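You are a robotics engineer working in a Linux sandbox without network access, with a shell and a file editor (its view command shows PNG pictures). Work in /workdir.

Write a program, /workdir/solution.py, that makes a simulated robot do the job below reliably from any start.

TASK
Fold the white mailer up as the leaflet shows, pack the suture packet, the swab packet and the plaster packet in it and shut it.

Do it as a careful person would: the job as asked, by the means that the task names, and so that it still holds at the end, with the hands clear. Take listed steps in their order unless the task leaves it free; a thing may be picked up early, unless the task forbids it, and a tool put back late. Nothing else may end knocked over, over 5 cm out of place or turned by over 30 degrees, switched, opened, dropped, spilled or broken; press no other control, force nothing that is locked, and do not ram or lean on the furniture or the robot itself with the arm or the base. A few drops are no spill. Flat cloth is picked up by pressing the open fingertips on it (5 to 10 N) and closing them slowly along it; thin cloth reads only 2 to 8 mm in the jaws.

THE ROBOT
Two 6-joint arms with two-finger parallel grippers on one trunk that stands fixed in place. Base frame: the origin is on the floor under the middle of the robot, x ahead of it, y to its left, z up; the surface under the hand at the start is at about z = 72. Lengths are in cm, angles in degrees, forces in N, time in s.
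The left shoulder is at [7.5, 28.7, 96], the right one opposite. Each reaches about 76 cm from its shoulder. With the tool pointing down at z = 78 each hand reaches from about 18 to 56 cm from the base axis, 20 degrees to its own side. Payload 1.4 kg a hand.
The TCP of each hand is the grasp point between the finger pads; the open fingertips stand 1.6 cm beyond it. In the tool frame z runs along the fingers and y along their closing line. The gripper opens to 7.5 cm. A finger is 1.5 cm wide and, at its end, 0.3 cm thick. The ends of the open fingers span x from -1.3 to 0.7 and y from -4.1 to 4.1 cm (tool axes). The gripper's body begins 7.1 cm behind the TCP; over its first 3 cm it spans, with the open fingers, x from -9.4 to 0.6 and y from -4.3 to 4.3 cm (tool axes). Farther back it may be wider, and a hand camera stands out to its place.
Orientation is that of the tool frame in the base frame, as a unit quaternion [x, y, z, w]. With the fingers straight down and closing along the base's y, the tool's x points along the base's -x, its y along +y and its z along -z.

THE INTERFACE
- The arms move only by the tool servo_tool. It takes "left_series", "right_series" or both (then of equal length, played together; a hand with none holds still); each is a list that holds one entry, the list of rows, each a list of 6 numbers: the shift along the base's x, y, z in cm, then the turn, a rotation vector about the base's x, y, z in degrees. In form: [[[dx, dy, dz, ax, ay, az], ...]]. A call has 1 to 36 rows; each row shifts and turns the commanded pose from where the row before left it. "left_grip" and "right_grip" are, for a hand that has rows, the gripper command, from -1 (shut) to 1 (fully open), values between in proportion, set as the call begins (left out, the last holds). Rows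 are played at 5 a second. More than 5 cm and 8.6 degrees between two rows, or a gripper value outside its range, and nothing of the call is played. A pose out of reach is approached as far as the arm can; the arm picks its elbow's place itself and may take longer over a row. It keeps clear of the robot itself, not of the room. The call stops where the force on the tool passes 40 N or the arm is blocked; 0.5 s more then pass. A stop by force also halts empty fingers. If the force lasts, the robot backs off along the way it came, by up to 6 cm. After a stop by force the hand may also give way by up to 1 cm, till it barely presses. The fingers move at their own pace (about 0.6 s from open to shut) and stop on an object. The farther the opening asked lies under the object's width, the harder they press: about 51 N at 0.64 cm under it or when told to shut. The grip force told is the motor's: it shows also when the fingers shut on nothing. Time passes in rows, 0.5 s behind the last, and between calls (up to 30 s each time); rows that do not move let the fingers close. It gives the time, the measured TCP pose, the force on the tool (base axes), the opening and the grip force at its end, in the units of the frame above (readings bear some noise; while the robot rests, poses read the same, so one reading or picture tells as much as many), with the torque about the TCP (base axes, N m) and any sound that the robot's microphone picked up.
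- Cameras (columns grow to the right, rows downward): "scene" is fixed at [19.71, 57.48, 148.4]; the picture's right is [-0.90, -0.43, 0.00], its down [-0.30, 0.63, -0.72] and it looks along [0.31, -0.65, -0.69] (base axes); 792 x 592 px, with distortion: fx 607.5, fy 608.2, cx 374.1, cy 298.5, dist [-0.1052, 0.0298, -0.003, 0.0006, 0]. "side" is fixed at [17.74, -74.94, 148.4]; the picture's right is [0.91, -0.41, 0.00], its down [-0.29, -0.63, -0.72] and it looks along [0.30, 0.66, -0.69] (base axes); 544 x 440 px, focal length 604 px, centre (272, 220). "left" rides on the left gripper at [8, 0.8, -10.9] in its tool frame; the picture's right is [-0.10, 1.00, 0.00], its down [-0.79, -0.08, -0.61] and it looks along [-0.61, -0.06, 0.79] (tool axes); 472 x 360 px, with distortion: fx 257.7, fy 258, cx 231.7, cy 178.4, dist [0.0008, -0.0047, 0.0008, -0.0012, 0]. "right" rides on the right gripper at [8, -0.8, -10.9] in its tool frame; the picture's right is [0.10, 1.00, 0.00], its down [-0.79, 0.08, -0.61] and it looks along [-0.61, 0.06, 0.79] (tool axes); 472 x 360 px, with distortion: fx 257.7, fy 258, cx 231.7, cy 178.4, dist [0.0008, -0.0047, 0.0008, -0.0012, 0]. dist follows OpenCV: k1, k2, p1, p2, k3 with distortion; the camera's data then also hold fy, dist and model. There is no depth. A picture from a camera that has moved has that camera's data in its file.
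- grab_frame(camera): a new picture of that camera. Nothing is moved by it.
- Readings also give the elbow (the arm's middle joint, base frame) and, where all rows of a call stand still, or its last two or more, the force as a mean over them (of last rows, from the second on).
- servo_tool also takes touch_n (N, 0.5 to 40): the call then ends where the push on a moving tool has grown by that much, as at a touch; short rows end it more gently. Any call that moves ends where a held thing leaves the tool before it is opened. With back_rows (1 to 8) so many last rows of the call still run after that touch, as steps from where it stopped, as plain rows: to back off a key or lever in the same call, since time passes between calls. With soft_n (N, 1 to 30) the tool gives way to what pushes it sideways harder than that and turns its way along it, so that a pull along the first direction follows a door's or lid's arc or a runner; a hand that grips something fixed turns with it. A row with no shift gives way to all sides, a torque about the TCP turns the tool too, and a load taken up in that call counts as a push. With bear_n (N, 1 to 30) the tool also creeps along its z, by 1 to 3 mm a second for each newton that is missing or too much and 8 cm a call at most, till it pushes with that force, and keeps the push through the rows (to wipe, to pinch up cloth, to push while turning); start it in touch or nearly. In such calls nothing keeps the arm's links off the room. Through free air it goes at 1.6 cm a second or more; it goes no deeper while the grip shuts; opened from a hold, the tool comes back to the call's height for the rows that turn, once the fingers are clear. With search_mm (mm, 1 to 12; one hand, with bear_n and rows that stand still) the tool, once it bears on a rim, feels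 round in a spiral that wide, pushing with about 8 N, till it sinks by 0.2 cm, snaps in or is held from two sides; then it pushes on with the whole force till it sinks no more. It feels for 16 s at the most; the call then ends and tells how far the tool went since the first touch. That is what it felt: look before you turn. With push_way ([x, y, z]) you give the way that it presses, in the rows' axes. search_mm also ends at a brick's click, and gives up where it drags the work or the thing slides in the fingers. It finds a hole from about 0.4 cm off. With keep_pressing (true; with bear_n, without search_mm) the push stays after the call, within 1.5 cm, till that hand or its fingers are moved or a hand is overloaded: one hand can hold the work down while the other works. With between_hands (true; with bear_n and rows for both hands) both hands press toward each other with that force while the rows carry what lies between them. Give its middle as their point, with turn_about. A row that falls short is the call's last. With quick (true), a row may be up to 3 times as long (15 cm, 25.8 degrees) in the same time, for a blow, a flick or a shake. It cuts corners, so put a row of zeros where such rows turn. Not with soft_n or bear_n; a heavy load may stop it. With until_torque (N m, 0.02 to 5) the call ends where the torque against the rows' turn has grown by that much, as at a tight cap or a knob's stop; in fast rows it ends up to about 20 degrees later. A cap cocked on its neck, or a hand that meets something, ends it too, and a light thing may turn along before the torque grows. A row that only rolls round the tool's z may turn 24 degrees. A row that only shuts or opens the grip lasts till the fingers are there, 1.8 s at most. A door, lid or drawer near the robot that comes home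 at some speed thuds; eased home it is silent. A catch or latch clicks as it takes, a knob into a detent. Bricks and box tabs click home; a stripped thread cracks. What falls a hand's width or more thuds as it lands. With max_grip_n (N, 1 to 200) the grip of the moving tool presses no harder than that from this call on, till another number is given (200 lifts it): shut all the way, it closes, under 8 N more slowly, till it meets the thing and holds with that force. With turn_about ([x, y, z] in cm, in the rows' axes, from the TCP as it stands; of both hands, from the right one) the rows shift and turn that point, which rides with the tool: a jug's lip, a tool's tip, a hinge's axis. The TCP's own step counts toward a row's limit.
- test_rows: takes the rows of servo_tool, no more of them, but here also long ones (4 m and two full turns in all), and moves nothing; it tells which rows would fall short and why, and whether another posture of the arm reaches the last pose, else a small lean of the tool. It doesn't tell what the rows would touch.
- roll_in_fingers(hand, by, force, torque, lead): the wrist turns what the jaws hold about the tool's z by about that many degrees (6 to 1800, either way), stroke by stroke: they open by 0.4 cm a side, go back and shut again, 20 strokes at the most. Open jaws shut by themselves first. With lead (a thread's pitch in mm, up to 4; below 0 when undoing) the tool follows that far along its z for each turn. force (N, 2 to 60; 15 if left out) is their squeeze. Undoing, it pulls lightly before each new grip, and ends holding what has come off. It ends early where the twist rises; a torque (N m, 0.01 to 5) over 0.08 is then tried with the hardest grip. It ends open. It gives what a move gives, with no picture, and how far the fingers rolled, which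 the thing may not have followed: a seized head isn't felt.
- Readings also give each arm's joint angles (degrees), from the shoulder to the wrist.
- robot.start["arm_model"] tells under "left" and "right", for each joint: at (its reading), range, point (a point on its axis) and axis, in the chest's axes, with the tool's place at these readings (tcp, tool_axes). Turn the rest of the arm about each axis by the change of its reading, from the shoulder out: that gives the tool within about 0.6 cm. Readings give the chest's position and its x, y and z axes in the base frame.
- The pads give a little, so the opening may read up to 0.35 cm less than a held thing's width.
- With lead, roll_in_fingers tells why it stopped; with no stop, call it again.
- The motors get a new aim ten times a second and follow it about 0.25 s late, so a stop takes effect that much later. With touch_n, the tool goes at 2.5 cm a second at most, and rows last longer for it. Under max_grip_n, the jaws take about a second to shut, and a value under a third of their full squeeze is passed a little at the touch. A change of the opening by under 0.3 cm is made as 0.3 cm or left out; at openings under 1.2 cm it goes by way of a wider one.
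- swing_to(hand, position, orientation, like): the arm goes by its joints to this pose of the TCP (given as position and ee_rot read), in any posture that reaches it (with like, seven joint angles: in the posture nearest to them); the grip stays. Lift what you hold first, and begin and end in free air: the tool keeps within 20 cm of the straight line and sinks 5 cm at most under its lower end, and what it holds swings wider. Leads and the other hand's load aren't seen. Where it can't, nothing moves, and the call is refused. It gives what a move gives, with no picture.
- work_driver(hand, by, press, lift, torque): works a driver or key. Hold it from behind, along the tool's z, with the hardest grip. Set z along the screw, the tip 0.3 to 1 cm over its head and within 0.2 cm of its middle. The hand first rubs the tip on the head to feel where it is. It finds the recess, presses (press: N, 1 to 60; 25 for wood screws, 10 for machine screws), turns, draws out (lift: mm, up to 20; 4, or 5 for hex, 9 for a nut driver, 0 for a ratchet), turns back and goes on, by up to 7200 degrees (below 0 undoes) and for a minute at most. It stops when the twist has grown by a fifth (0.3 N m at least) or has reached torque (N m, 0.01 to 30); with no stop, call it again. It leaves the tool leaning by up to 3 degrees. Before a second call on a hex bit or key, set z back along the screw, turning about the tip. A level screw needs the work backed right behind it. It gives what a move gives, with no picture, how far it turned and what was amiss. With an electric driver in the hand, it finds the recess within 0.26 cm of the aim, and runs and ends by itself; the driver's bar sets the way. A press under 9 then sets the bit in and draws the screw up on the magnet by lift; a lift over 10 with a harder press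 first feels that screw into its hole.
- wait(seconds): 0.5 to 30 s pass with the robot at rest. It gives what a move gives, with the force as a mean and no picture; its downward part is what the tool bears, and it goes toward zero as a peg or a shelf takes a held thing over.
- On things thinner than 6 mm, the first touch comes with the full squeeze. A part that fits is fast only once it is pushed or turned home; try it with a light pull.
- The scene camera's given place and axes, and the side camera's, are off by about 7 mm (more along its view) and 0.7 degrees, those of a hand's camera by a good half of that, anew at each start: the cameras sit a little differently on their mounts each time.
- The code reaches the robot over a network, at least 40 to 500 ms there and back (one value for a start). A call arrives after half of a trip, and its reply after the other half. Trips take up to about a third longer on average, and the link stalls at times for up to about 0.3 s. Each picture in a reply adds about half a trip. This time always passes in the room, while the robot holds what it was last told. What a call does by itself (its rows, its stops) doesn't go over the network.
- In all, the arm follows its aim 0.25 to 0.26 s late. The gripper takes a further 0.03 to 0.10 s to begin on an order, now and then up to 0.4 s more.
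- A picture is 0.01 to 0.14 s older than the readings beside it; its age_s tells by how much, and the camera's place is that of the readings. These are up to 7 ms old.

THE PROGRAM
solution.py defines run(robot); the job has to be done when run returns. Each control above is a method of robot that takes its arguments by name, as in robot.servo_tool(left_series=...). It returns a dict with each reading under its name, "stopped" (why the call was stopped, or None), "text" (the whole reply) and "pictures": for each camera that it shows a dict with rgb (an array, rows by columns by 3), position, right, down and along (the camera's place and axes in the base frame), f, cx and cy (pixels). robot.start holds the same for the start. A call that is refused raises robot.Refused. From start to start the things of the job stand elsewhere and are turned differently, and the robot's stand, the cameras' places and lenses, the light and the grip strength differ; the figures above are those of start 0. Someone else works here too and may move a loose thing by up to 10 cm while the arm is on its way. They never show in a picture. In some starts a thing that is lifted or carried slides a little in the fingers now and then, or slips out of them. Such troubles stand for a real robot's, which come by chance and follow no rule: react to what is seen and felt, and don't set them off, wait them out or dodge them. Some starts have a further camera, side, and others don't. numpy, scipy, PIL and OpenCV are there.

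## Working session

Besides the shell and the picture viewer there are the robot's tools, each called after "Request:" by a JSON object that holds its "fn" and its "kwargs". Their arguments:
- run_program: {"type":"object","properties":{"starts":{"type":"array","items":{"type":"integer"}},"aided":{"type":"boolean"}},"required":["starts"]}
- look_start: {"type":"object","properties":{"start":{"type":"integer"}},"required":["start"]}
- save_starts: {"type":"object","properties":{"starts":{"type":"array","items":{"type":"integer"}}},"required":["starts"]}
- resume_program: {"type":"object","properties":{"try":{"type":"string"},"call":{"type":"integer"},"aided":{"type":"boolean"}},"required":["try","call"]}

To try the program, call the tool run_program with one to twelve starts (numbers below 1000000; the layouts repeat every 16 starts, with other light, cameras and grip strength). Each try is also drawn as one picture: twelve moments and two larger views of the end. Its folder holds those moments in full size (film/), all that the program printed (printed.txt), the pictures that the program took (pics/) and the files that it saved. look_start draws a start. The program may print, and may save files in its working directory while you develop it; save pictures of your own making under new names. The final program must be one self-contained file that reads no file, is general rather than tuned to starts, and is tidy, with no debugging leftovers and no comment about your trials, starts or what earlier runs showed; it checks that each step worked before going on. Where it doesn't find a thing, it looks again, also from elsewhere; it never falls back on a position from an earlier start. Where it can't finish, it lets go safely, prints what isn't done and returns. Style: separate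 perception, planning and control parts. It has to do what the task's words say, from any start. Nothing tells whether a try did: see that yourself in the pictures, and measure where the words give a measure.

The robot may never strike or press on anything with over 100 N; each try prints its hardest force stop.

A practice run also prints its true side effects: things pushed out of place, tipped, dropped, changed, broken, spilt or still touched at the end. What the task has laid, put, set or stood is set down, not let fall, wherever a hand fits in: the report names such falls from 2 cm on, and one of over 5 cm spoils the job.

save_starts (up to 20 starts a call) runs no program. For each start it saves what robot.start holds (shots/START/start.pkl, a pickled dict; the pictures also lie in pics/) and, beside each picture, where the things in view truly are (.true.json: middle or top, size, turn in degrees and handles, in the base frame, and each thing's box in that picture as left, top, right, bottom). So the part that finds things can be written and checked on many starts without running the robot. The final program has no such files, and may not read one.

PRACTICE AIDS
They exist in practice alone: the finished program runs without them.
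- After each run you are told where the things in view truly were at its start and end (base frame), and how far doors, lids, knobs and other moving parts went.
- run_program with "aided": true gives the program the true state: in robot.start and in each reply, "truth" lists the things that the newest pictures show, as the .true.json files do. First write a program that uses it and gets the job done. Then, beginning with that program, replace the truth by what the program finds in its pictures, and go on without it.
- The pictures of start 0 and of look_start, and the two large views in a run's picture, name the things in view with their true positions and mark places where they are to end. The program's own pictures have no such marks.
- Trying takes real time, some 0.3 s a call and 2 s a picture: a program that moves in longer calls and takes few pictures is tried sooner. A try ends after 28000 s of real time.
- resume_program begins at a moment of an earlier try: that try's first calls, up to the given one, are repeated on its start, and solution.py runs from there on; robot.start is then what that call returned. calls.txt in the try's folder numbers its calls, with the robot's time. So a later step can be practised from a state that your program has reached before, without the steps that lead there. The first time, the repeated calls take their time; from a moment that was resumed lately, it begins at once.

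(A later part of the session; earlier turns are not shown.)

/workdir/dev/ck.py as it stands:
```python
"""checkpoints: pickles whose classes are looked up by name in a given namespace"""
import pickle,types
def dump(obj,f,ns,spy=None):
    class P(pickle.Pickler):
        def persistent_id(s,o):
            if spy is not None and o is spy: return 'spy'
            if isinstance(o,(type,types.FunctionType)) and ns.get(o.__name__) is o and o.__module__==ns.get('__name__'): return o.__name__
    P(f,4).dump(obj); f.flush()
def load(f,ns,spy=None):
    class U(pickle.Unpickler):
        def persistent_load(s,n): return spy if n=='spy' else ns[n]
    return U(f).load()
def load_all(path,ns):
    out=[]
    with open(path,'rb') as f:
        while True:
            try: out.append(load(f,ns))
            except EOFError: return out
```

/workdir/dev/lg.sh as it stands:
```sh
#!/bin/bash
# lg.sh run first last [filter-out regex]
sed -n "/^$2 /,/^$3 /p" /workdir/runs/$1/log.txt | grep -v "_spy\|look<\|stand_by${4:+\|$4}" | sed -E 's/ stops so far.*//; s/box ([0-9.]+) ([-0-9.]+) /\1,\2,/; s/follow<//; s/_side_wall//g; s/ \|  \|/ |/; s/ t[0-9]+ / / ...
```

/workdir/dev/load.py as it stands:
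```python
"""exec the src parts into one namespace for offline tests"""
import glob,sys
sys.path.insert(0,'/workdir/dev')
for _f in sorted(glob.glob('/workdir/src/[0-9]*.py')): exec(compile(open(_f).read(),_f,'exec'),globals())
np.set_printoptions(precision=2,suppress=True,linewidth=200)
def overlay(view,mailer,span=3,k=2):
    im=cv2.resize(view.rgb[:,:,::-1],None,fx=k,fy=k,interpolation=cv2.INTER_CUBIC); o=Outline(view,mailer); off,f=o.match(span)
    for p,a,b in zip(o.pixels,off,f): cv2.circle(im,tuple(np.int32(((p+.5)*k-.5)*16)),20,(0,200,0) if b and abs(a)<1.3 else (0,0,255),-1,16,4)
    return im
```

```bash
cd /workdir; sed -n '/^240 /,/^266 /p' runs/057_start101/log.txt | cut -c1-230; ls runs/057_start101 runs/057_start101/pics | head -30; sed -n '/^392 /,/^418 /p' runs/057_start101/log.txt | grep -v "look<" | cut -c1-200
```

```text
240 t610 follow<lift_side_wall box 42.4 0.1 -1 | Rout=29 | r [-1.3 21.3 11.3] F[1 1 2] op4.0
241 t614 swing<stand_by box 42.4 0.1 -1 |  | r [-3.1 21.  17.9] F[ 3 -2  1] op7.5
242 t617 follow<unpin box 42.4 0.1 -1 |  | l [-0.8  3.1 12.8] F[1 0 3] op0.0
243 t619 swing<stand_by box 42.4 0.1 -1 |  | l [-2.8 21.2 18.3] F[ 1 -1  2] op7.5
244 t0 look<survey box 42.4 0.1 -1 | 
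245 t0 look<survey box 42.4 0.1 -1 | 
245 SEEN 2v 1.4s 0.83/785 d 0.03 0.02 0.2  
246 t628 swing<come_over_ears box 42.4 0.1 -1 |  | l [-2.2 14.2 10.6] F[ 0  0 -2] op7.5
247 t629 swing<come_over_ears box 42.4 0.1 -1 |  | l [-2.  14.1 10.7] F[ 0  0 -1] op7.5
248 t632 swing<pin box 42.4 0.1 -1 |  | r [-0.3  3.6 12.3] F[ 5 -3  1] op0.0
249 t635 follow<approach box 42.4 0.1 -1 |  | r [-0.1  4.   1.8] F[-1  1 -2] op0.0
250 t638 follow<pin box 42.4 0.1 -1 |  | r [-0.2  4.2  0.2] F[  3  -1 -18] op0.0
251 t641 follow<approach box 42.4 0.1 -1 |  | l [-5.5  9.2  7.6] F[ 3  0 -2] op6.1
252 t643 follow<draw_front_wall box 42.4 0.1 -1 | front=83 Lfe=73 | l [-3.7  9.6  6.4] F[ 2  1 -6] op6.1
253 t645 follow<draw_front_wall box 42.4 0.1 -1 | front=92 Rout=4 | l [-3.   9.4  6.2] F[  1  -1 -15] op6.1
254 t648 follow<unpin box 42.4 0.1 -1 |  | r [ 0.1  4.2 12.2] F[1 0 1] op0.0
255 t651 swing<stand_by box 42.4 0.1 -1 |  | r [-2.6 21.1 18.2] F[-4  2 -1] op7.5
256 t656 swing<push_along box 42.4 0.1 0 |  | r [ 9.6 21.2 15.7] F[4 2 0] op0.0
257 t662 follow<push_along box 42.4 0.1 0 | back=75 | r [12.2  6.4 16.7] F[1 0 3] op0.0
258 t665 follow<push_along box 42.4 0.1 0 | back=90 Lwing=-2 | r [ 6.7  6.4 17.9] F[-2  0  2] op0.0
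259 t667 follow<hold_ears box 42.3 0.1 -1 | Lfe=70 Lwing=-11 | l [-0.   9.5  6.3] F[  2  -2 -20] op6.1
260 t670 follow<push_along box 42.3 0.1 -1 | lid=-1 Lwing=-5 | r [11.2 16.9 17.6] F[6 1 0] op0.0
261 t676 swing<stand_by box 42.3 0.1 -1 |  | r [-2.7 20.7 18.1] F[-3  1  0] op7.5
262 t0 look<survey box 42.3 0.1 -1 | 
262 SEEN 1v 1.4s 0.59/383 d 0.05 -0.01 0.1  
263 t682 swing<roll_side_wall box 42.2 0.1 -1 |  | r [-1.4 24.5 11.1] F[ 0  0 -2] op0.0
264 t684 follow<approach box 42.2 0.1 -1 |  | r [-1.  24.6  3.3] F[ 1  1 -3] op0.0
265 t688 follow<roll_side_wall box 43.1 1.9 2 | back=87 Lfe=88 Lbe=107 Rout=6 Rtop=-1 Rin=25 | r [-3.2 17.   7. ] F[-2 -1  2] op0.0
266 t692 follow<roll_side_wall box 43.1 1.9 2 |  | r [-3.2 10.3  5.7] F[ 2 -2 -3] op3.2
runs/057_start101:
calls.txt
ck_0.pkl
ck_119.pkl
ck_140.pkl
ck_151.pkl
ck_178.pkl
ck_209.pkl
ck_230.pkl
ck_380.pkl
ck_531.pkl
ck_54.pkl
ck_541.pkl
ck_554.pkl
ck_567.pkl
ck_586.pkl
ck_653.pkl
ck_666.pkl
ck_68.pkl
ck_715.pkl
ck_733.pkl
ck_751.pkl
ck_769.pkl
ck_787.pkl
ck_805.pkl
ck_82.pkl
ck_853.pkl
ck_96.pkl
film
film.png
392 t928 follow<unpin box 42.9 1.8 0 |  | l [-0.9  3.2 12.7] F[1 0 2] op0.0
393 t931 swing<stand_by box 42.9 1.8 0 | Rout=30 | l [-2.6 21.4 18.2] F[1 0 2] op7.5
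395 SEEN 2v 1.2s 0.83/775 d -0.01 0.04 -0.4  
396 t940 swing<come_over_ears box 42.9 1.8 0 |  | l [-2.3 14.2 11.3] F[ 0  0 -2] op7.5
397 t941 swing<come_over_ears box 42.9 1.8 0 |  | l [-2.  14.  10.6] F[ 0  0 -2] op7.5
398 t944 swing<pin box 42.9 1.8 0 |  | r [ 0.   3.5 12.6] F[ 5 -4  0] op0.0
399 t947 follow<approach box 42.9 1.8 0 |  | r [-0.   4.   2.1] F[ 0  0 -3] op0.0
400 t950 follow<pin box 42.9 1.8 0 |  | r [-0.2  4.1  0.2] F[ -1   2 -21] op0.0
401 t953 follow<approach box 42.9 1.8 0 |  | l [-4.7  9.2  7.7] F[ 3  1 -2] op6.1
402 t955 follow<draw_front_wall box 42.9 1.8 0 | front=88 Lfe=69 | l [-3.1  9.8  6.2] F[ 1  0 -7] op6.1
403 t956 follow<draw_front_wall box 42.9 1.8 0 | front=93 Rout=0 | l [-2.7  9.6  6.2] F[  0   1 -15] op6.1
404 t960 follow<unpin box 42.9 1.8 0 |  | r [ 0.   4.1 12.1] F[ 0 -1  2] op0.0
405 t962 swing<stand_by box 42.9 1.8 0 |  | r [-3.  21.1 18. ] F[-3  1  0] op7.4
406 t967 swing<push_along box 42.9 1.8 0 |  | r [ 9.9 21.2 15.8] F[ 4  1 -1] op0.0
407 t974 follow<push_along box 42.8 1.8 0 | back=77 | r [12.1  6.3 16.6] F[1 0 2] op0.0
408 t977 follow<push_along box 42.8 1.8 0 | back=90 lid=2 | r [ 6.6  6.3 17.9] F[0 0 3] op0.0
409 t979 follow<hold_ears box 42.8 1.8 -1 | tuck=2 Lwing=-12 | l [0.  9.6 6.3] F[  1  -1 -19] op6.0
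410 t982 follow<push_along box 42.8 1.8 -1 | lid=-1 Lwing=-6 | r [11.1 17.  17. ] F[4 1 1] op0.0
411 t987 swing<stand_by box 42.8 1.8 -1 |  | r [-2.8 21.  18.1] F[-4  1  0] op7.5
412 SEEN 1v 1.3s 0.60/385 d -0.09 -0.16 0.5  
413 t994 swing<roll_side_wall box 42.8 1.8 -1 |  | r [-1.6 24.7 10.8] F[-1  0 -2] op0.0
414 t996 follow<approach box 42.8 1.8 -1 |  | r [-1.2 24.7  3.1] F[ 1  1 -3] op0.0
415 t1000 follow<roll_side_wall box 42.9 2.6 -1 | back=86 Lfe=77 Lbe=89 Lwing=-2 Rtop=-0 | r [-1.6 15.9  7.4] F[-1  0  2] op0.0
416 t1003 follow<roll_side_wall box 42.9 2.6 -1 |  | r [-1.9  9.9  5.6] F[ 3 -4 -4] op3.2
417 t1005 follow<press_ridge box 42.9 2.6 -1 |  | r [-2.4 10.7  2.9] F[  2   0 -10] op3.3 g4
418 t1006 follow<press_ridge box 42.9 2.6 -1 |  | r [-3.  10.2  2.3] F[  2  -4 -28] op3.4 g11
```

```bash
cd /workdir; cat dev/hooks.py | head -120; cat dev/e8.py
```

```text
# ---------------------------------------------------------------- development hooks
import sys,os,inspect,copy; sys.path.insert(0,'/workdir/dev')
import ck
np.set_printoptions(precision=1,suppress=True,linewidth=200)
def short(n): return n.replace('white mailer ','').replace('right ','R').replace('left ','L').replace(' wall','').replace('wall ','').replace('front ear','fe').replace('back ear','be').replace('lid wing','wing').replace(' flap','').replace('outer','out').replace('inner','in')
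_rtj=Hand.command_for
def _spy_rtj(self,q,at=TIP,push=np.zeros(3)): self.at=at; return _rtj(self,q,at,push)
Hand.command_for=_spy_rtj
_look=Crew.look
def _spy_look(self,camera):
    v=_look(self,camera); s=self.robot
    if isinstance(s,Spy):
        w=copy.copy(v); w.rgb=cv2.imencode('.png',np.ascontiguousarray(v.rgb))[1]; w.grey=w.blocked=None; w.hidden=np.packbits(v.hidden>0)
        ck.dump((s.n,camera,w,s.true_mailer() if s.truth else None,s.job.mailer,{k:t for k,t in s.truth.items() if 'packet' in k},dict(s.job.stirred),inspect.stack(0)[2 if '<' in inspect.stack(0)[1].function else 1].function,s.ages()),s.views,globals())
    return v
Crew.look=_spy_look
class Spy:
    def __init__(s,robot):
        s.robot=robot; s.Refused=robot.Refused; s.start=robot.start; s.n=0; s.log=open('log.txt','w'); s.views=open('views.pkl','wb'); s.truth={}; s.shown={}; s.job=None
        s.skip_to=None; s.stop_at='#'; s.resumed=robot.start.get('t',1)>0; s.note(s.start)
        if s.resumed:
            run,n,s.skip_to,s.stop_at=open('/workdir/dev/resume.txt').read().split(); s.n=int(n)
            s.old,s.truth,s.start,s.extra=ck.load(open(f'/workdir/runs/{run}/ck_{n}.pkl','rb'),globals(),s)
    def mark(s,label='',extra=None):
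        ck.dump((s.job,s.truth,dict(s.start,pictures={}),extra),open(f'ck_{s.n}.pkl','wb'),globals(),s); s.say(s.n,'MARK',label)
    def note(s,r):
        for t in r.get('truth') or []: s.truth[t['name']]=dict(t,n=s.n)
    def ages(s): return {n:s.n-s.truth.get('white mailer '+n,{'n':-999})['n'] for n in CREASES}
    def true_mailer(s):
        m=s.truth['white mailer']; f=dict(s.job.mailer.folds) if s.job.mailer else dict.fromkeys(CREASES,0.)
        f.update({n:s.truth['white mailer '+n]['now'] for n in CREASES if 'white mailer '+n in s.truth})
        M=Mailer(*m['centre'][:2],wrapped(m['yaw']+90),f)
        if getattr(s.job,'frame',None) is not None: a,b=s.job.frame; M=M.moved_to(*(b.origin+about_z(b.yaw-a.yaw)@(M.origin-a.origin))[:2],wrapped(M.yaw+b.yaw-a.yaw))
        return M
    def say(s,*a): print(*a,file=s.log,flush=True)
    def __getattr__(s,name):
        def call(**a):
            s.n+=1; r=getattr(s.robot,name)(**a); s.note(r); who=[f.function for f in inspect.stack(0)[1:7] if f.function not in('send','play','take','<listcomp>','run','_spy_look')][:2]; txt=''
            if 'white mailer' in s.truth:
                m=s.true_mailer(); ch={n:v for n,v in m.folds.items() if abs(v-s.shown.get(n,0))>2}; s.shown.update(ch); tilt=s.truth['white mailer']['tilt']
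                txt=f"box {m.x:.1f} {m.y:.1f} {m.yaw:.0f}{' T%d'%tilt if tilt>1 else ''} | "+' '.join(f'{short(n)}={v:.0f}' for n,v in ch.items())
            else: m=s.job.mailer
            for side,h in s.job.crew.hands.items():
                if h.name+'_series' in a and m is not None:
                    h.read(r); P=Place(m,side)
                    at=getattr(h,'at',TIP); at=at if abs(at[1])<.01 else np.array([at[0],np.sign(at[1])*h.opening/2,at[2]])
                    txt+=f" | {h.name[0]} {P.local(h.point(at))} F{np.round(P.axes.T@-h.force).astype(int)} op{h.opening:.1f}"+(f" g{h.squeeze:.0f}" if h.squeeze>1 and h.opening>.05 else '')
            s.say(f"{s.n} t{r.get('t',0):.0f} {'<'.join(who)}",txt,*[f'{k}:{v}' for k,v in r.items() if not k.startswith(('left_','right_','chest','left joints','right joints','stopped in')) and k not in('text','t','truth','pictures','taken') and v]); return r
        return call
def dev_job(robot):
    spy=Spy(robot); job=spy.job=Job(spy)
    if spy.resumed:
        crew=job.crew; job.__dict__.update(spy.old.__dict__); crew.__dict__.update(job.crew.__dict__); job.crew=crew
    return spy,job

_achieve=Job.achieve
def _spy_achieve(self,what,done,step,*a,tries=4):
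    spy=self.crew.robot
    if spy.skip_to and spy.skip_to not in what: return
    spy.skip_to=None
    if spy.stop_at in what: raise GiveUp('dev stop')
    def logged(*a):
        if 'straight' not in what or True: spy.mark(what)
        try: step(*a)
        except Trouble as e: spy.say(spy.n,'TROUBLE',e); raise
    _achieve(self,what,done,logged,*a,tries=tries)
Job.achieve=_spy_achieve
_bear=Job.get_bearings
def _spy_bear(self):
    _bear(self); spy=self.crew.robot
    if spy.truth:
        t=spy.true_mailer(); self.frame=t,self.mailer
        spy.say(spy.n,'BEARINGS off',self.mailer.pose-t.pose,'station',self.station,list(self.crew.fixed_poses),*[f"{k[:3]} {np.hypot(p.x-spy.truth[k]['centre'][0],p.y-spy.truth[k]['centre'][1]):.1f}" for k,p in self.packets.items() if k in spy.truth])
    for h in self.crew.hands.values(): spy.say('cal',h.arm.errors)
Job.get_bearings=_spy_bear
def run(robot):
    spy,job=dev_job(robot)
    try: job.do(); print('DONE')
    except GiveUp as e: print('GAVE UP',e)
    spy.mark('end')
    with suppress(Trouble): job.crew.swing(*map(parked,SIDES),openings=dict.fromkeys(SIDES,OPEN))
    job.crew.look('scene')
import time
_track=track_mailer
def track_mailer(views,before,stirred):
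    t=time.process_time(); fit=_track(views,before,stirred); track_mailer.last=f'{len(views)}v {time.process_time()-t:.1f}s {fit.share:.2f}/{fit.expected.sum():.0f}'; return fit
_survey=Job.survey
OVERRIDE=False
def _checked_survey(self,*sides):
    spy=self.crew.robot; lost=None
    try: _survey(self,*sides)
    except Trouble as e: lost=e
    if not spy.truth or getattr(spy.job,'frame',None) is None:
        spy.say(spy.n,'SEEN',track_mailer.last,self.mailer.pose,*[f'{short(n)}={v:.0f}' for n,v in self.mailer.folds.items() if abs(v)>3],'LOST' if lost else '')
        if lost: raise lost
        return
    T,M,ages=spy.true_mailer(),self.mailer,spy.ages(); d=(M.origin-T.origin)@about_z(T.yaw); dy=wrapped(M.yaw-T.yaw)
    far=SIDE_NAME[-sides[0]] if len(sides)==1 else '#'
    err={n:whole_fold(M,n)-whole_fold(T,n) for n in FLAPS if ages[n]<len(sides) and not n.startswith(far)}
    wrong=[n for n,e in err.items() if abs(e)>15]; off=np.linalg.norm(d)>.9 or abs(dy)>3.5
    spy.say(spy.n,'SEEN',track_mailer.last,f'd {d[0]:.2f} {d[1]:.2f} {dy:.1f}',*[f'{short(n)}{whole_fold(T,n):.0f}{e:+.0f}' for n,e in err.items() if abs(e)>3.5],'WRONG' if wrong or off else '','LOST' if lost else '')
    if OVERRIDE and (wrong or off or lost):
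        self.mailer=replace(T,folds={n:T.folds[n] if ages[n]<len(sides) else M.folds[n] for n in CREASES}); self.stirred={}
    elif lost: raise lost
Job.survey=_checked_survey
_take=Crew.take
def _timed_take(self,reply):
    if reply.get('t',0)>2000 and not getattr(self,'late',0): self.late=1; raise GiveUp('dev time limit')
    return _take(self,reply)
Crew.take=_timed_take
```

```bash
cd /workdir; cat > tmp/eo.py <<'E'
import re,glob,sys
for f in sorted(glob.glob('/workdir/runs/05[2-9]_start*/log.txt')+glob.glob('/workdir/runs/06*_start*/log.txt')):
    if len(sys.argv)>1 and sys.argv[1] not in f: continue
    st={}; out=[]; seen=''
    for l in open(f):
        for k,v in re.findall(r'(\w+)=(-?\d+)',l): st[k]=int(v)
        if 'come_over_ears' in l and (not out or out[-1][0]!='a'): out.append(('a',l.split()[0],{k:st.get(k) for k in('front','back','Rfe','Rbe','Rout')}))
        if 'swing<roll_side_wall' in l and out and out[-1][0]=='a': out.append(('b',l.split()[0],{k:st.get(k) for k in('front','back','Rfe','Rbe','Rout')}))
    print(f.split('/')[3],' || '.join(n+' '+' '.join(f'{v}' for k,v in d.items()) for _,n,d in out))
E
python3 tmp/eo.py; grep -n "Rfe" runs/057_start101/log.txt | cut -c1-170 | head -20
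```

```text
052_start18 219 68 59 80 79 None || 246 78 89 80 87 34 || 302 78 77 80 79 51 || 330 90 87 80 79 48 || 388 76 77 80 79 51 || 439 86 88 80 79 48 || 503 76 77 80 79 51 || 527 88 87 80 79 47
053_start33 259 69 60 80 80 28 || 279 88 87 80 80 28 || 309 75 75 80 80 50 || 327 89 90 80 80 50
053_start34 245 74 61 81 78 30 || 318 91 88 81 78 30 || 358 77 75 81 78 50
053_start35 220 70 59 80 80 30 || 240 88 89 80 80 30 || 261 76 77 80 80 50 || 279 88 92 80 80 50
053_start36 351 70 59 78 82 29
053_start37 233 67 60 78 77 29
053_start38 301 75 62 82 75 29 || 323 89 88 82 75 29 || 355 82 78 82 77 50 || 496 86 91 82 75 44 || 517 83 91 90 90 88 || 529 89 89 90 90 88
053_start39 246 70 59 80 79 30
053_start40 269 70 57 80 80 26 || 394 90 88 80 80 19
053_start43 269 71 61 82 78 30 || 291 89 87 82 78 30
053_start45 243 71 59 80 78 28 || 263 88 89 80 78 28 || 294 76 74 80 78 50 || 314 89 92 80 78 50 || 367 78 74 80 78 50 || 504 90 90 80 78 45
053_start46 296 70 60 81 82 30 || 312 92 87 81 82 30 || 342 76 74 81 82 50 || 360 86 92 81 82 50
053_start47 
054_start48 
054_start50 
054_start52 
054_start53 
054_start54 
054_start55 
054_start56 
054_start59 
054_start60 
054_start61 
054_start62 
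054_start63 
055_start64 270 68 58 79 79 29 || 418 89 87 77 79 0
055_start65 252 68 59 79 79 29 || 269 89 91 79 79 0 || 342 76 77 79 79 50 || 408 90 87 88 79 50 || 523 76 74 79 79 51 || 588 90 90 88 79 49 || 651 76 74 79 79 51 || 796 86 90 88 79 49 || 846 73 74 79 79 51
055_start66 232 72 59 79 78 29 || 470 86 91 79 79 0 || 555 79 77 79 79 50 || 572 87 89 88 79 50 || 662 79 75 79 79 50
055_start68 320 71 59 79 80 27
055_start70 279 71 61 80 77 28 || 298 89 86 80 77 0
055_start72 277 71 57 79 77 27 || 348 91 85 77 77 0
055_start73 255 67 57 80 78 29 || 483 87 87 80 78 0
055_start75 231 67 60 80 79 29 || 252 90 88 80 79 1
055_start76 277 76 61 82 84 30 || 298 89 87 82 84 1
055_start77 266 71 60 80 79 30 || 515 88 86 80 79 0
055_start78 280 68 58 81 81 28 || 297 88 90 81 81 2
055_start79 266 69 58 80 80 29 || 306 90 87 80 80 0
056_start81 276 70 61 81 78 29 || 295 88 88 85 78 24
056_start82 246 73 58 80 78 30 || 267 91 86 80 78 9
056_start83 242 72 59 78 79 29 || 261 91 85 78 79 11
056_start84 310 72 59 77 80 27 || 365 91 87 75 80 0
056_start85 244 71 61 82 76 30
056_start86 275 67 59 81 77 28 || 315 89 86 81 77 11
056_start87 255 70 62 81 78 29 || 293 92 91 81 78 10
056_start88 363 67 61 80 79 28 || 382 88 90 80 79 18
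056_start89 241 72 58 80 80 28 || 260 90 90 80 80 15
056_start90 256 68 61 80 78 28 || 273 89 89 80 78 20
056_start92 269 74 60 82 81 29 || 311 90 87 82 81 2
056_start94 
057_start100 340 72 59 78 80 28 || 357 90 90 78 80 11
057_start101 246 72 60 79 77 29 || 263 92 90 79 77 4 || 396 79 75 79 78 30 || 413 93 90 79 78 0 || 602 75 64 83 78 31 || 619 93 88 88 78 31
057_start102 275 72 61 80 77 28 || 292 91 91 80 77 9
057_start103 260 73 61 81 81 29 || 277 91 90 81 81 14
057_start104 289 69 57 80 77 27 || 306 92 90 80 77 7
057_start107 257 67 61 79 77 30 || 274 90 88 82 77 22
057_start108 276 69 62 80 80 29 || 293 91 90 80 80 10
057_start109 277 70 60 79 82 30 || 294 93 89 87 82 27
057_start110 331 66 60 79 76 28 || 348 90 90 79 76 14 || 470 75 76 79 90 50 || 487 93 90 88 76 47
057_start111 270 68 59 78 77 28 || 287 90 90 78 77 16
057_start96 256 68 57 79 80 26 || 273 90 90 79 80 14
057_start97 258 70 61 81 78 30 || 275 93 88 87 78 28
245:214 t530 follow<push_along box 42.3 0.6 -2 | front=77 Rfe=102 | r [-2.   8.7  3.3] F[ 1 -2 -1] op0.0
246:215 t534 follow<push_along box 42.3 0.6 -2 | front=72 Rfe=149 | r [-3.6  5.4  2.9] F[ 2 -2 -2] op0.0
247:216 t540 follow<push_along box 42.3 0.6 -2 | Rfe=79 | r [-7.5 12.9 10.8] F[0 0 2] op0.0
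408:370 t868 follow<seat_side_wall box 42.9 1.9 1 | Rfe=82 Rout=2 | r [-3.7 12.6  2.1] F[ 1 -3  4] op3.5
415:377 t887 swing<let_go_of_ears box 42.9 1.8 0 | Rfe=79 Rout=9 | l [-4.2 17.2 16.1] F[1 0 2] op6.1
429:388 t917 follow<lift_side_wall box 42.9 1.8 0 | back=75 Rfe=83 Rbe=82 Rout=68 Rtop=3 Rin=27 | r [-1.2 11.7  9.2] F[ 3 -4  1] op0.3 g15
430:389 t920 follow<lift_side_wall box 42.9 1.8 0 | Rfe=79 Rbe=78 Rout=36 | r [-1.5 16.9  7.5] F[-3  1  0] op4.0
475:432 t1031 grip<stroke_side_wall box 42.9 2.5 0 | Rfe=82 | r [-1.5  9.4  1.9] F[-3  4  3] op0.7
477:434 t1034 grip<stroke_side_wall box 43.0 2.2 1 | front=90 Rfe=86 | r [-1.7  9.1  1.9] F[-2  2  2] op0.7
480:437 t1038 follow<stroke_side_wall box 42.9 2.2 0 | Rfe=81 | r [-1.7  8.8  1.8] F[ 4 -4 -2] op2.0
482:439 t1041 grip<stroke_side_wall box 42.9 2.2 0 | Rfe=84 | r [-1.5  9.2  1.7] F[-1  2 -1] op0.7
483:440 t1042 follow<stroke_side_wall box 42.9 2.2 0 | Rfe=79 | r [-1.6  9.3  1.6] F[-1  2  1] op1.5
484:441 t1044 grip<stroke_side_wall box 42.9 2.2 0 | Rfe=83 | r [-1.6  9.3  1.6] F[-1  2  1] op0.8
485:442 t1046 follow<stroke_side_wall box 42.9 2.2 0 | Rfe=79 | r [-1.6  9.3  1.6] F[-1  1  0] op1.5
486:443 t1047 grip<stroke_side_wall box 42.9 2.2 0 | Rfe=83 | r [-1.6  9.3  1.6] F[-2  2  0] op0.8
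487:444 t1049 follow<stroke_side_wall box 42.9 2.2 0 | Rfe=79 | r [-1.6  9.3  1.6] F[-1  2  0] op1.5
488:445 t1051 grip<stroke_side_wall box 42.9 2.2 0 | Rfe=84 | r [-1.6  9.4  1.6] F[-1  2  0] op0.6
489:446 t1052 follow<stroke_side_wall box 42.9 2.2 0 | Rfe=79 | r [-1.6  9.4  1.6] F[-2  1  0] op1.5
490:447 t1054 grip<stroke_side_wall box 42.9 2.2 0 | Rfe=84 | r [-1.7  9.3  1.6] F[-1  1  0] op0.6
493:450 t1058 follow<seat_side_wall box 42.8 2.2 0 | Rfe=79 | r [-1.6  8.6  2.2] F[-1 -1  2] op3.2
```

```bash
cd /workdir; cat tmp/z1.py; cat tmp/z3.py; cat tmp/h2.py | head -40; cat tmp/r3.py
```

```text
"how far out (|y|) do the arms' parts come below given heights, per step"
import sys,inspect; sys.path.insert(0,'/workdir/dev')
import r3,kinbot
from kinbot import *
bots=[]; _i=KinBot.__init__
def init(s,*a,**k): _i(s,*a,**k); s.check=False; bots.append(s)
KinBot.__init__=init
_s=KinBot.servo_tool
def st(s,**a):
    s.label='<'.join([f.function for f in inspect.stack(0)[1:9] if f.function not in('send','play','follow','approach','g','<lambda>','in_place','achieve','work')][:2]); return _s(s,**a)
KinBot.servo_tool=st
r3.dry(int(sys.argv[1]),True); bot=bots[0]
for z in (3.5,7.5,12):
    out={}
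    for label,pts in low_shapes(bot,z):
        i=np.abs(pts[:,1]).argmax()
        if abs(pts[i,1])>abs(out.get(label,[0,0])[1]): out[label]=pts[i]
    print('below',z,*[f'\n   {k} x{v[0]:.0f} y{v[1]:.1f}' for k,v in sorted(out.items(),key=lambda kv:-abs(kv[1][1])) if abs(v[1])>26])
import sys,glob,re; sys.path.insert(0,'/workdir/dev')
import load,ck
from load import *
seen={}
for d in sorted(glob.glob('/workdir/runs/05[4-7]_start*')):
    n=int(d.split('start')[1])%16
    fs=sorted(glob.glob(d+'/ck_*.pkl'),key=lambda f:int(re.findall(r'ck_(\d+)',f)[0]))
    if len(fs)<2: continue
    job,truth,_,_=ck.load(open(fs[1],'rb'),vars(load),None)
    if job.bare is None: continue
    x0=max(job.station[0],42); band=(MAP_X[:,0]>max(x0-9,job.station[0]-4))&(MAP_X[:,0]<x0+5); ys=MAP_Y[0]
    free=job.bare|cells_under(job.mailer.corners(),4)
    cnt=(~free[band]).sum(0)
    L=ys[(ys>24)&(cnt>=6)].min(initial=64); R=ys[(ys<-24)&(cnt>=6)].max(initial=-64)
    seen.setdefault(n,[]).append(f'{L:.1f}/{R:.1f}')
    seen.setdefault((n,'t'),{}).update({k[:10]:np.round(t['centre'][:2]).astype(int).tolist() for k,t in truth.items() if not re.search('mailer|packet|suture hank',k)})
for n in range(16): print(n,seen.get((n,'t')),seen.get(n))
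import sys; sys.path.insert(0,'/workdir/dev')
from kinbot import *
import load
ideal(); load.LID_PITCH=float(sys.argv[1])
def test(x,y,yaw):
    bot=KinBot(10,check='c' in sys.argv); job=Job(bot); crew=job.crew
    f={k:90 for k in CREASES}; f.update({LID:0,TUCK:0,'left lid wing':0,'right lid wing':0,FRONT:87,BACK:87})
    job.mailer=Mailer(x,y,yaw,f); bot.hold=dict(left=.3,right=.3)
    def survey(*s): job.mailer=refolded(job.mailer.with_folds(job.stirred),{}); job.stirred={}
    job.survey=survey
    def wrap(name):
        f=getattr(job,name)
        def g(*a):
            old=bot.label; bot.label=name+str(a[0] if a and isinstance(a[0],int) else ''); 
            try: return f(*a)
            finally: bot.label=old
        setattr(job,name,g)
    for k in 'hold_lid let_go_of_lid bend_tuck_flap push_along pin_side_wall let_go_of_side_wall lower_lid press_lid_home stand_by'.split(): wrap(k)
    job.stand_by(*SIDES); bot.trace=[]
    try:
        job.fold_wing(LEFT); job.fold_wing(RIGHT); job.fold_tuck_flap(); job.pin_side_wall(RIGHT)
        job.lower_lid(LEFT)
    except Trouble as e: print('T',e)
    job.press_lid_home(LEFT)
    out={}
    for n,l,q,g in bot.trace:
        for h in q:
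            lim=bot.arm[h].limits; m=np.minimum(q[h]-lim[0],lim[1]-q[h]); k=(l,h[0]); out[k]=np.minimum(out.get(k,999),m)
    print(x,y,yaw,*[f"{l}/{h}:"+','.join(f'j{i}={v:.0f}' for i,v in enumerate(m) if v<(12 if i==2 else 5)) for (l,h),m in out.items() if m[2]<12 or m.min()<5],{k:float(v) for k,v in bot.guard.items() if v<2})

for p in ((42,0,0),(44.5,0,0),(44.7,-4,9),(44.7,4,-9),(41,4,9),(41,-4,-9)): test(*p)
"kinematic dry run of the whole flow on the layouts; perception replaced by the truth"
import sys; sys.path.insert(0,'/workdir/dev')
from kinbot import *
from top import *
import load
ideal()
def dry(n,whole=False,T=None):
    T=T or truth(n); m=T['white mailer']; M=Mailer(*m['centre'][:2],wrapped(m['yaw']+90)); bot=KinBot(n); job=Job(bot); crew=job.crew
    W={p.name:replace(p,x=T[p.name]['centre'][0],y=T[p.name]['centre'][1],yaw=wrapped(T[p.name]['yaw'],180)) for p in PACKETS}; W0=dict(W); log=[]
    st=start(n); fixed=[View(st['pictures'][c]) for c in crew.fixed_cameras]
    for v in fixed: aim_roughly(v,M,3.2); fit_edges([v],M,(8,5,3,3),camera=(1,1))
    crew.look=lambda c:None
    def bearings():
        bot.label='cal'; crew.swing(*map(parked,SIDES))
        for side in SIDES: job.look_from(*calibration_looks(M,side),parked(side))
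        job.mailer=M; job.look_over_table(); job.bare=bare_table(fixed,M); edge=[30.5,26.5,26.5,26,21,21,30.5,23,21,30.5,25,35.7,30,26,20.5,28.5][n%16]; job.bare&=MAP_X>edge+1; job.station=np.array([np.clip(edge+6.4,36,43),0,0])
    def over():
        for side in SIDES: job.look_from(*table_looks(side))
        job.packets={k:W[k] for k in job.packets}
    def survey(*s): job.mailer=refolded(job.mailer.with_folds(job.stirred),{}); job.stirred={}
    job.get_bearings=bearings; job.look_over_table=over; job.survey=survey; job.check_hold=lambda *a:0
    load.find_packet=lambda v,p:(W[p.name],.1); load.shows_inside=lambda *a:True
    def wrap(name,after=None):
        f=getattr(job,name)
        def g(*a):
            bot.label=name; r=f(*a)
            if after: after(r,*a)
            return r
        setattr(job,name,g)
    def raked(r,side,p): W[p.name]=r; log.append('rake '+p.name[:3])
    def aside(r,name,_): W[name]=job.packets[name]; log.append(f'{name[:3]}->{W[name].x:.0f},{W[name].y:.0f}')
    wrap('rake',raked); wrap('move_aside',aside); wrap('drag',lambda r,s,sh:log.append(f'drag{s}')); wrap('pack'); wrap('slide',lambda r,w,a:log.append(f'slide{w[0].side}>{a.yaw:.0f}')); wrap('pinch_fold',lambda r,p,now:log.append(f'pin{p.side},{p.crease[1]},{p.camera},{p.pitch[1]}') if p.crease[0]<0 and now<5 else 0)
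    wrap('reach_for',lambda r,name:log.append(f'p{r[1]}'))
    for k in 'crease_inner_wall raise_front_wall raise_back_wall fold_ears lock_side_wall fold_wing fold_tuck_flap lower_lid press_lid_home'.split(): wrap(k)
    ch=job.crew.grip
    def grip(side,op,*a,**k): bot.hold[SIDE_NAME[side]]=.3; return ch(side,op,*a,**k)
    crew.grip=grip; bot.hold=dict(left=.3,right=.3)
    try:
        if whole: job.do()
        else:
            bearings(); job.stand_by(*SIDES); job.achieve('lay',job.is_in_place,job.put_in_place,tries=12); job.station[0]=max(41,job.station[0]); job.mailer=Mailer(job.station[0],0,0,{k:0 if k in(LID,TUCK) or 'wing' in k else 90 for k in CREASES})
            for k in list(job.packets): job.pack(k)
    except (Trouble,GiveUp) as e: log.append(f'FAIL {e}')
    # clearance of the standing box while fetching packets
    B={k:v for k,v in zip(PANELS,job.mailer.corners()) if k in('lid','left lid wing','right lid wing','tuck flap')}; near=(9,)
    if not whole:
      for _,l,q,g in bot.trace[::2]:
        if l in('pack','reach_for') and _>n_drag(bot):
            for h in q: near=min(near,geo.nearest({k:v for k,v in geo.arm_parts(geo.KIN[h],h,q[h],g[h]).items() if k!='upper'},B,3)[:3],key=lambda x:x[0])
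    print(n,f't{bot.t:.0f} x{job.station[0]:.0f}',*log,{k:float(v) for k,v in bot.guard.items() if v<2},'box',np.round(near[0],1),near[1:],flush=True)
    im=from_above(fixed[0],fixed[0].rgb)[0][...,::-1].copy(); im[job.bare]=im[job.bare]*[.7,1,.7]; nd=needed_room(M,np.array([36,0,0])); im[nd]=im[nd]*[.8,.8,1]
    im[cells_under([p.corners() for p in W.values()])]=255,0,0
    return cv2.resize(im[:19:-1,::-1],None,fx=1.5,fy=1.5)
def n_drag(bot): return max([t[0] for t in bot.trace if t[1]=='slide']+[0])+3
if __name__=='__main__':
    ims=[dry(int(n),'w' in sys.argv) for n in sys.argv[1:] if n!='w']
    while len(ims)%4: ims.append(ims[0]*0)
    cv2.imwrite(f'/workdir/tmp/m{int(sys.argv[1])//8}.png',np.vstack([np.hstack(ims[i:i+4]) for i in range(0,len(ims),4)]))
```

```bash
cd /workdir; cat > tmp/eo2.py <<'E'
import re,glob,sys
for f in sorted(glob.glob('/workdir/runs/05[6-9]_start*/log.txt')+glob.glob('/workdir/runs/06*_start*/log.txt')):
    if len(sys.argv)>1 and sys.argv[1] not in f: continue
    out=[]; prev=''
    for l in open(f):
        if 'follow<press_ridge' in l and 'press_ridge' not in prev:
            m=re.search(r'\| ([lr]) \[\s*(\S+)\s+(\S+)\s+([^\s\]]+)\s*\].*op(\S+)( g\d+)?',l); out.append(f'{m[1]}{float(m[3]):.1f},{float(m[4]):.1f}'+('' if 'roll' in prev else "'"))
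        prev=l
    print(f.split('/')[3],*out)
E
python3 tmp/eo2.py; W=150 dev/lg.sh 057_start110 345 420 'swing'
```

```text
056_start81 r9.4,3.8 l9.6,3.6
056_start82 r9.6,3.6 l9.2,3.8 l9.5,3.4
056_start83 r9.6,3.7 l9.5,3.5 l9.6,3.3' l9.6,3.1' l9.5,3.2
056_start84 r9.6,3.6 l9.3,3.7
056_start85
056_start86 r9.8,3.8 r9.9,3.5' r9.6,3.4' l9.5,3.9
056_start87 r9.5,3.4 l9.4,3.6
056_start88 r9.3,3.8 l9.7,3.7 l9.7,3.2
056_start89 r9.3,3.8 l9.5,3.7
056_start90 r9.4,3.8 l9.4,3.7
056_start92 r9.4,4.0 l9.5,3.7
056_start94
057_start100 r9.6,3.5 l9.5,3.6
057_start101 r12.3,0.6 r12.3,0.5' r12.2,0.5' r10.7,2.9 r10.2,2.6' r10.7,1.0' r9.7,3.6 l9.3,3.9
057_start102 r9.6,3.7 l9.7,3.8
057_start103 r9.5,3.9 l9.5,3.6
057_start104 r9.5,3.7 l9.6,3.6
057_start107 r9.4,3.7 l9.5,3.6
057_start108 r9.4,3.8 l9.3,3.7
057_start109 r9.6,3.9 l9.4,3.7
057_start110 r11.3,2.7 r11.8,0.4' r12.0,0.4' r9.3,3.7 l9.5,3.8
057_start111 r9.9,3.5 l9.8,3.3
057_start96 r9.4,3.7 l9.6,3.6
057_start97 r9.4,3.8 l9.5,3.5 l9.7,3.2
345 push_along 41.9,-0.1,-0 | r [11.1 16.9 17.3] F[6 1 1] op0.0
347 SEEN 1v 0.7s 0.72/324 d -0.07 0.58 0.6 Rin21-16 WRONG 
349 approach 41.8,-0.1,-0 | r [-1.2 24. 3.4] F[1 1 -3] op0.0
350 roll 41.8,-0.0,-0 T5 | Lfe=79 Lbe=79 Lout=5 Lwing=-2 Rfe=84 Rout=28 Rtop=5 Rin=25 | r [-1.4 15.9 6.1] F[-2 -3 3] op0.0
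351 roll 42.4,0.5,4 T2 | Lbe=91 Lout=3 Rfe=90 Rbe=90 Rout=90 Rtop=15 Rin=22 | r [-1.9 10.6 5.3] F[5 -11 -4] op3.2
352 press_ridge 42.4,0.7,4 | Lfe=81 Lout=1 Rtop=2 Rin=20 | r [-1.5 11.3 2.7] F[-1 -2 -3] op3.2
353 press_ridge 42.4,0.7,4 | Rout=82 | r [-3.7 11.7 0.4] F[0 0 -23] op3.0
354 press_ridge 42.4,0.7,4 | Rout=84 | r [-3.2 11.4 1. ] F[1 -2 -3] op2.7 STOP 6 arm was blocked (hand on something outside); the commanded pose is no
355 press_ridge 42.4,0.7,4 | l [-0.4 8.9 6.2] F[-3 -2 -19] op6.0
356 press_ridge 42.4,0.7,4 | Rbe=87 Rout=71 | r [-3.1 11.7 0.8] F[2 -1 -3] op2.1 STOP 7 arm was blocked (hand on something outside); the commanded pos
357 press_ridge 42.4,0.7,4 | l [-0.4 9. 6.1] F[-2 -2 -19] op6.0
358 press_ridge 42.3,0.7,4 | r [-4.7 11.9 0.6] F[-1 -3 4] op2.1
359 press_ridge 42.3,0.7,4 | Rbe=90 Rout=90 | r [-4.9 12.5 0.9] F[2 -5 2] op3.2
360 seat 42.4,0.7,4 | Rtop=14 | r [-4.3 13. 2. ] F[8 -14 -14] op3.1
361 stroke 42.4,0.7,4 | Rtop=11 | r [-4.2 12.4 1.8] F[3 -5 -10] op1.9
362 stroke 42.4,0.7,4 | Rtop=8 | r [-4.1 12.1 1.7] F[1 -4 -7] op1.5
363 grip<stroke 42.4,0.7,4 | Rin=22 | r [-3.9 11.6 1.7] F[1 -2 -5] op0.6
364 stroke 42.4,0.8,4 | Rin=20 | r [-4. 12.1 1.7] F[1 -5 -6] op1.5
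365 grip<stroke 42.4,0.8,4 | r [-3.8 11.6 1.8] F[1 -4 -4] op0.7
366 stroke 42.4,0.8,4 | r [-3.8 12. 1.7] F[2 -4 -6] op1.4
367 grip<stroke 42.4,0.8,4 | Rtop=6 | r [-3.7 11.5 1.8] F[0 -4 -3] op0.6
368 stroke 42.4,0.9,4 | Lfe=84 Rtop=8 | r [-3.8 12. 1.8] F[0 -4 -5] op1.5
369 grip<stroke 42.4,0.9,4 | Rtop=6 | r [-3.6 11.6 1.8] F[1 -4 -4] op0.7
370 stroke 42.4,0.9,4 | Rtop=8 | r [-3.7 12. 1.8] F[2 -6 -6] op1.5
371 grip<stroke 42.4,0.9,4 | Rtop=6 | r [-3.6 11.5 1.8] F[1 -4 -5] op0.7
372 stroke 42.4,0.9,4 | Rtop=9 | r [-3.8 11.7 1.2] F[3 -6 -10] op0.6
373 stroke 42.4,0.9,4 | r [-4.3 12. 0.4] F[4 -6 -14] op0.7
374 stroke 42.4,1.0,4 | r [-4.5 12.8 0.7] F[1 -10 0] op1.9
375 stroke 42.4,1.0,4 | r [-4.5 12.4 0.7] F[-2 -3 0] op1.4
376 grip<stroke 42.4,1.0,4 | r [-4.4 12. 0.7] F[-1 -2 0] op0.8
377 stroke 42.4,1.1,4 | Lfe=86 | r [-4.4 12.4 0.7] F[-1 -4 0] op1.5
378 grip<stroke 42.4,1.1,4 | Lbe=93 | r [-4.3 11.9 0.7] F[-1 -3 1] op0.7
379 stroke 42.4,1.1,4 | r [-4.4 12.3 0.8] F[0 -3 0] op1.5
380 grip<stroke 42.4,1.1,4 | r [-4.3 11.9 0.8] F[0 -3 2] op0.7
381 stroke 42.4,1.1,4 | r [-4.3 12.3 0.8] F[0 -3 -1] op1.4
382 grip<stroke 42.4,1.1,4 | r [-4.2 11.8 0.9] F[-1 -3 1] op0.6
383 stroke 42.4,1.1,4 | r [-4.3 12.2 0.9] F[-1 -3 0] op1.4
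384 grip<stroke 42.4,1.1,4 | r [-4.2 11.7 0.9] F[0 -3 0] op0.6
385 stroke 42.4,1.1,4 | r [-4.1 11.6 1. ] F[2 -5 -6] op0.6
386 stroke 42.4,1.1,4 | r [-4.4 11.8 0.4] F[3 -4 -14] op0.6
387 seat 42.4,1.2,4 | Lfe=88 Rtop=12 | r [-4.7 13.5 0.9] F[1 -11 1] op3.1
388 seat 42.4,1.2,4 | Rtop=3 | r [-3.4 11.2 3.8] F[-1 -3 -1] op3.1
389 press_ridge 42.4,1.2,4 | Rout=80 | r [-5.3 11.8 0.4] F[3 -3 -10] op3.1
390 press_ridge 42.4,1.2,4 | Rout=74 | r [-5.3 11.6 1. ] F[2 -2 -6] op3.1 STOP 10 force on the tool passed its limit at 40 N (the readings are from af
391 press_ridge 42.4,1.2,4 | Rbe=88 Rout=70 | l [-0.2 8.5 6.2] F[-1 -2 -20] op6.0
392 press_ridge 42.4,1.2,4 | Rout=72 | r [-5.5 11.7 0. ] F[7 -13 -35] op2.6
393 press_ridge 42.4,1.2,4 | Rout=64 | r [-5.5 11.7 -0.1] F[7 -10 -35] op2.0
394 press_ridge 42.4,1.2,4 | Rout=74 | r [-5. 11.8 0.4] F[1 -2 2] op2.2
395 press_ridge 42.4,1.3,4 | Lfe=92 Lbe=98 Rout=90 | r [-4.9 12.5 0.7] F[2 -4 1] op3.2
396 seat 42.4,1.3,4 | Rbe=90 Rtop=14 | r [-4.2 13.2 1.8] F[9 -13 -17] op3.0
397 stroke 42.4,1.3,4 | Rtop=11 | r [-4.1 12.6 1.5] F[3 -4 -11] op1.9
398 stroke 42.4,1.3,4 | Rtop=8 | r [-3.9 12.3 1.4] F[1 -4 -7] op1.4
399 grip<stroke 42.4,1.3,4 | r [-3.8 11.9 1.4] F[2 -4 -5] op0.7
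400 stroke 42.4,1.3,4 | r [-3.9 12.3 1.4] F[2 -3 -7] op1.5
401 grip<stroke 42.4,1.3,4 | r [-3.7 11.9 1.4] F[2 -3 -5] op0.7
402 stroke 42.4,1.3,4 | r [-3.7 12.2 1.4] F[2 -4 -6] op1.4
403 grip<stroke 42.4,1.3,4 | r [-3.6 11.8 1.4] F[2 -4 -4] op0.6
404 stroke 42.4,1.3,4 | r [-3.6 12.2 1.5] F[1 -6 -6] op1.5
405 grip<stroke 42.4,1.3,4 | r [-3.5 11.8 1.5] F[2 -4 -5] op0.7
406 stroke 42.4,1.3,4 | r [-3.5 12.2 1.6] F[0 -4 -8] op1.4
407 grip<stroke 42.4,1.3,4 | r [-3.4 11.7 1.6] F[2 -5 -5] op0.6
408 stroke 42.4,1.3,4 | r [-3.6 11.8 1. ] F[3 -7 -10] op0.6
409 stroke 42.4,1.3,4 | Rtop=10 | r [-3.9 12.1 0.4] F[3 -6 -16] op0.6
410 stroke 42.4,1.5,4 | Lfe=95 Lbe=100 | r [-4.1 13.1 0.7] F[2 -9 0] op1.9
411 stroke 42.4,1.5,4 | r [-4.1 12.6 0.7] F[-1 -2 -2] op1.5
412 grip<stroke 42.4,1.5,4 | Rtop=8 | r [-3.9 12.1 0.7] F[0 -2 0] op0.7
413 stroke 42.4,1.5,4 | r [-4. 12.5 0.7] F[-1 -3 -1] op1.5
414 grip<stroke 42.4,1.5,4 | r [-3.8 12.1 0.7] F[-1 -2 0] op0.7
415 stroke 42.4,1.5,4 | r [-3.9 12.5 0.8] F[-1 -3 -2] op1.5
416 grip<stroke 42.4,1.5,4 | r [-3.8 12. 0.8] F[0 -3 -1] op0.7
417 stroke 42.4,1.5,4 | r [-3.8 12.4 0.9] F[1 -5 -2] op1.4
418 grip<stroke 42.4,1.5,4 | r [-3.8 12. 0.9] F[0 -3 -2] op0.7
419 stroke 42.5,1.5,4 | r [-3.9 12.3 0.9] F[0 -4 -4] op1.4
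420 grip<stroke 42.5,1.5,4 | r [-3.8 11.8 1. ] F[0 -2 -1] op0.6
```

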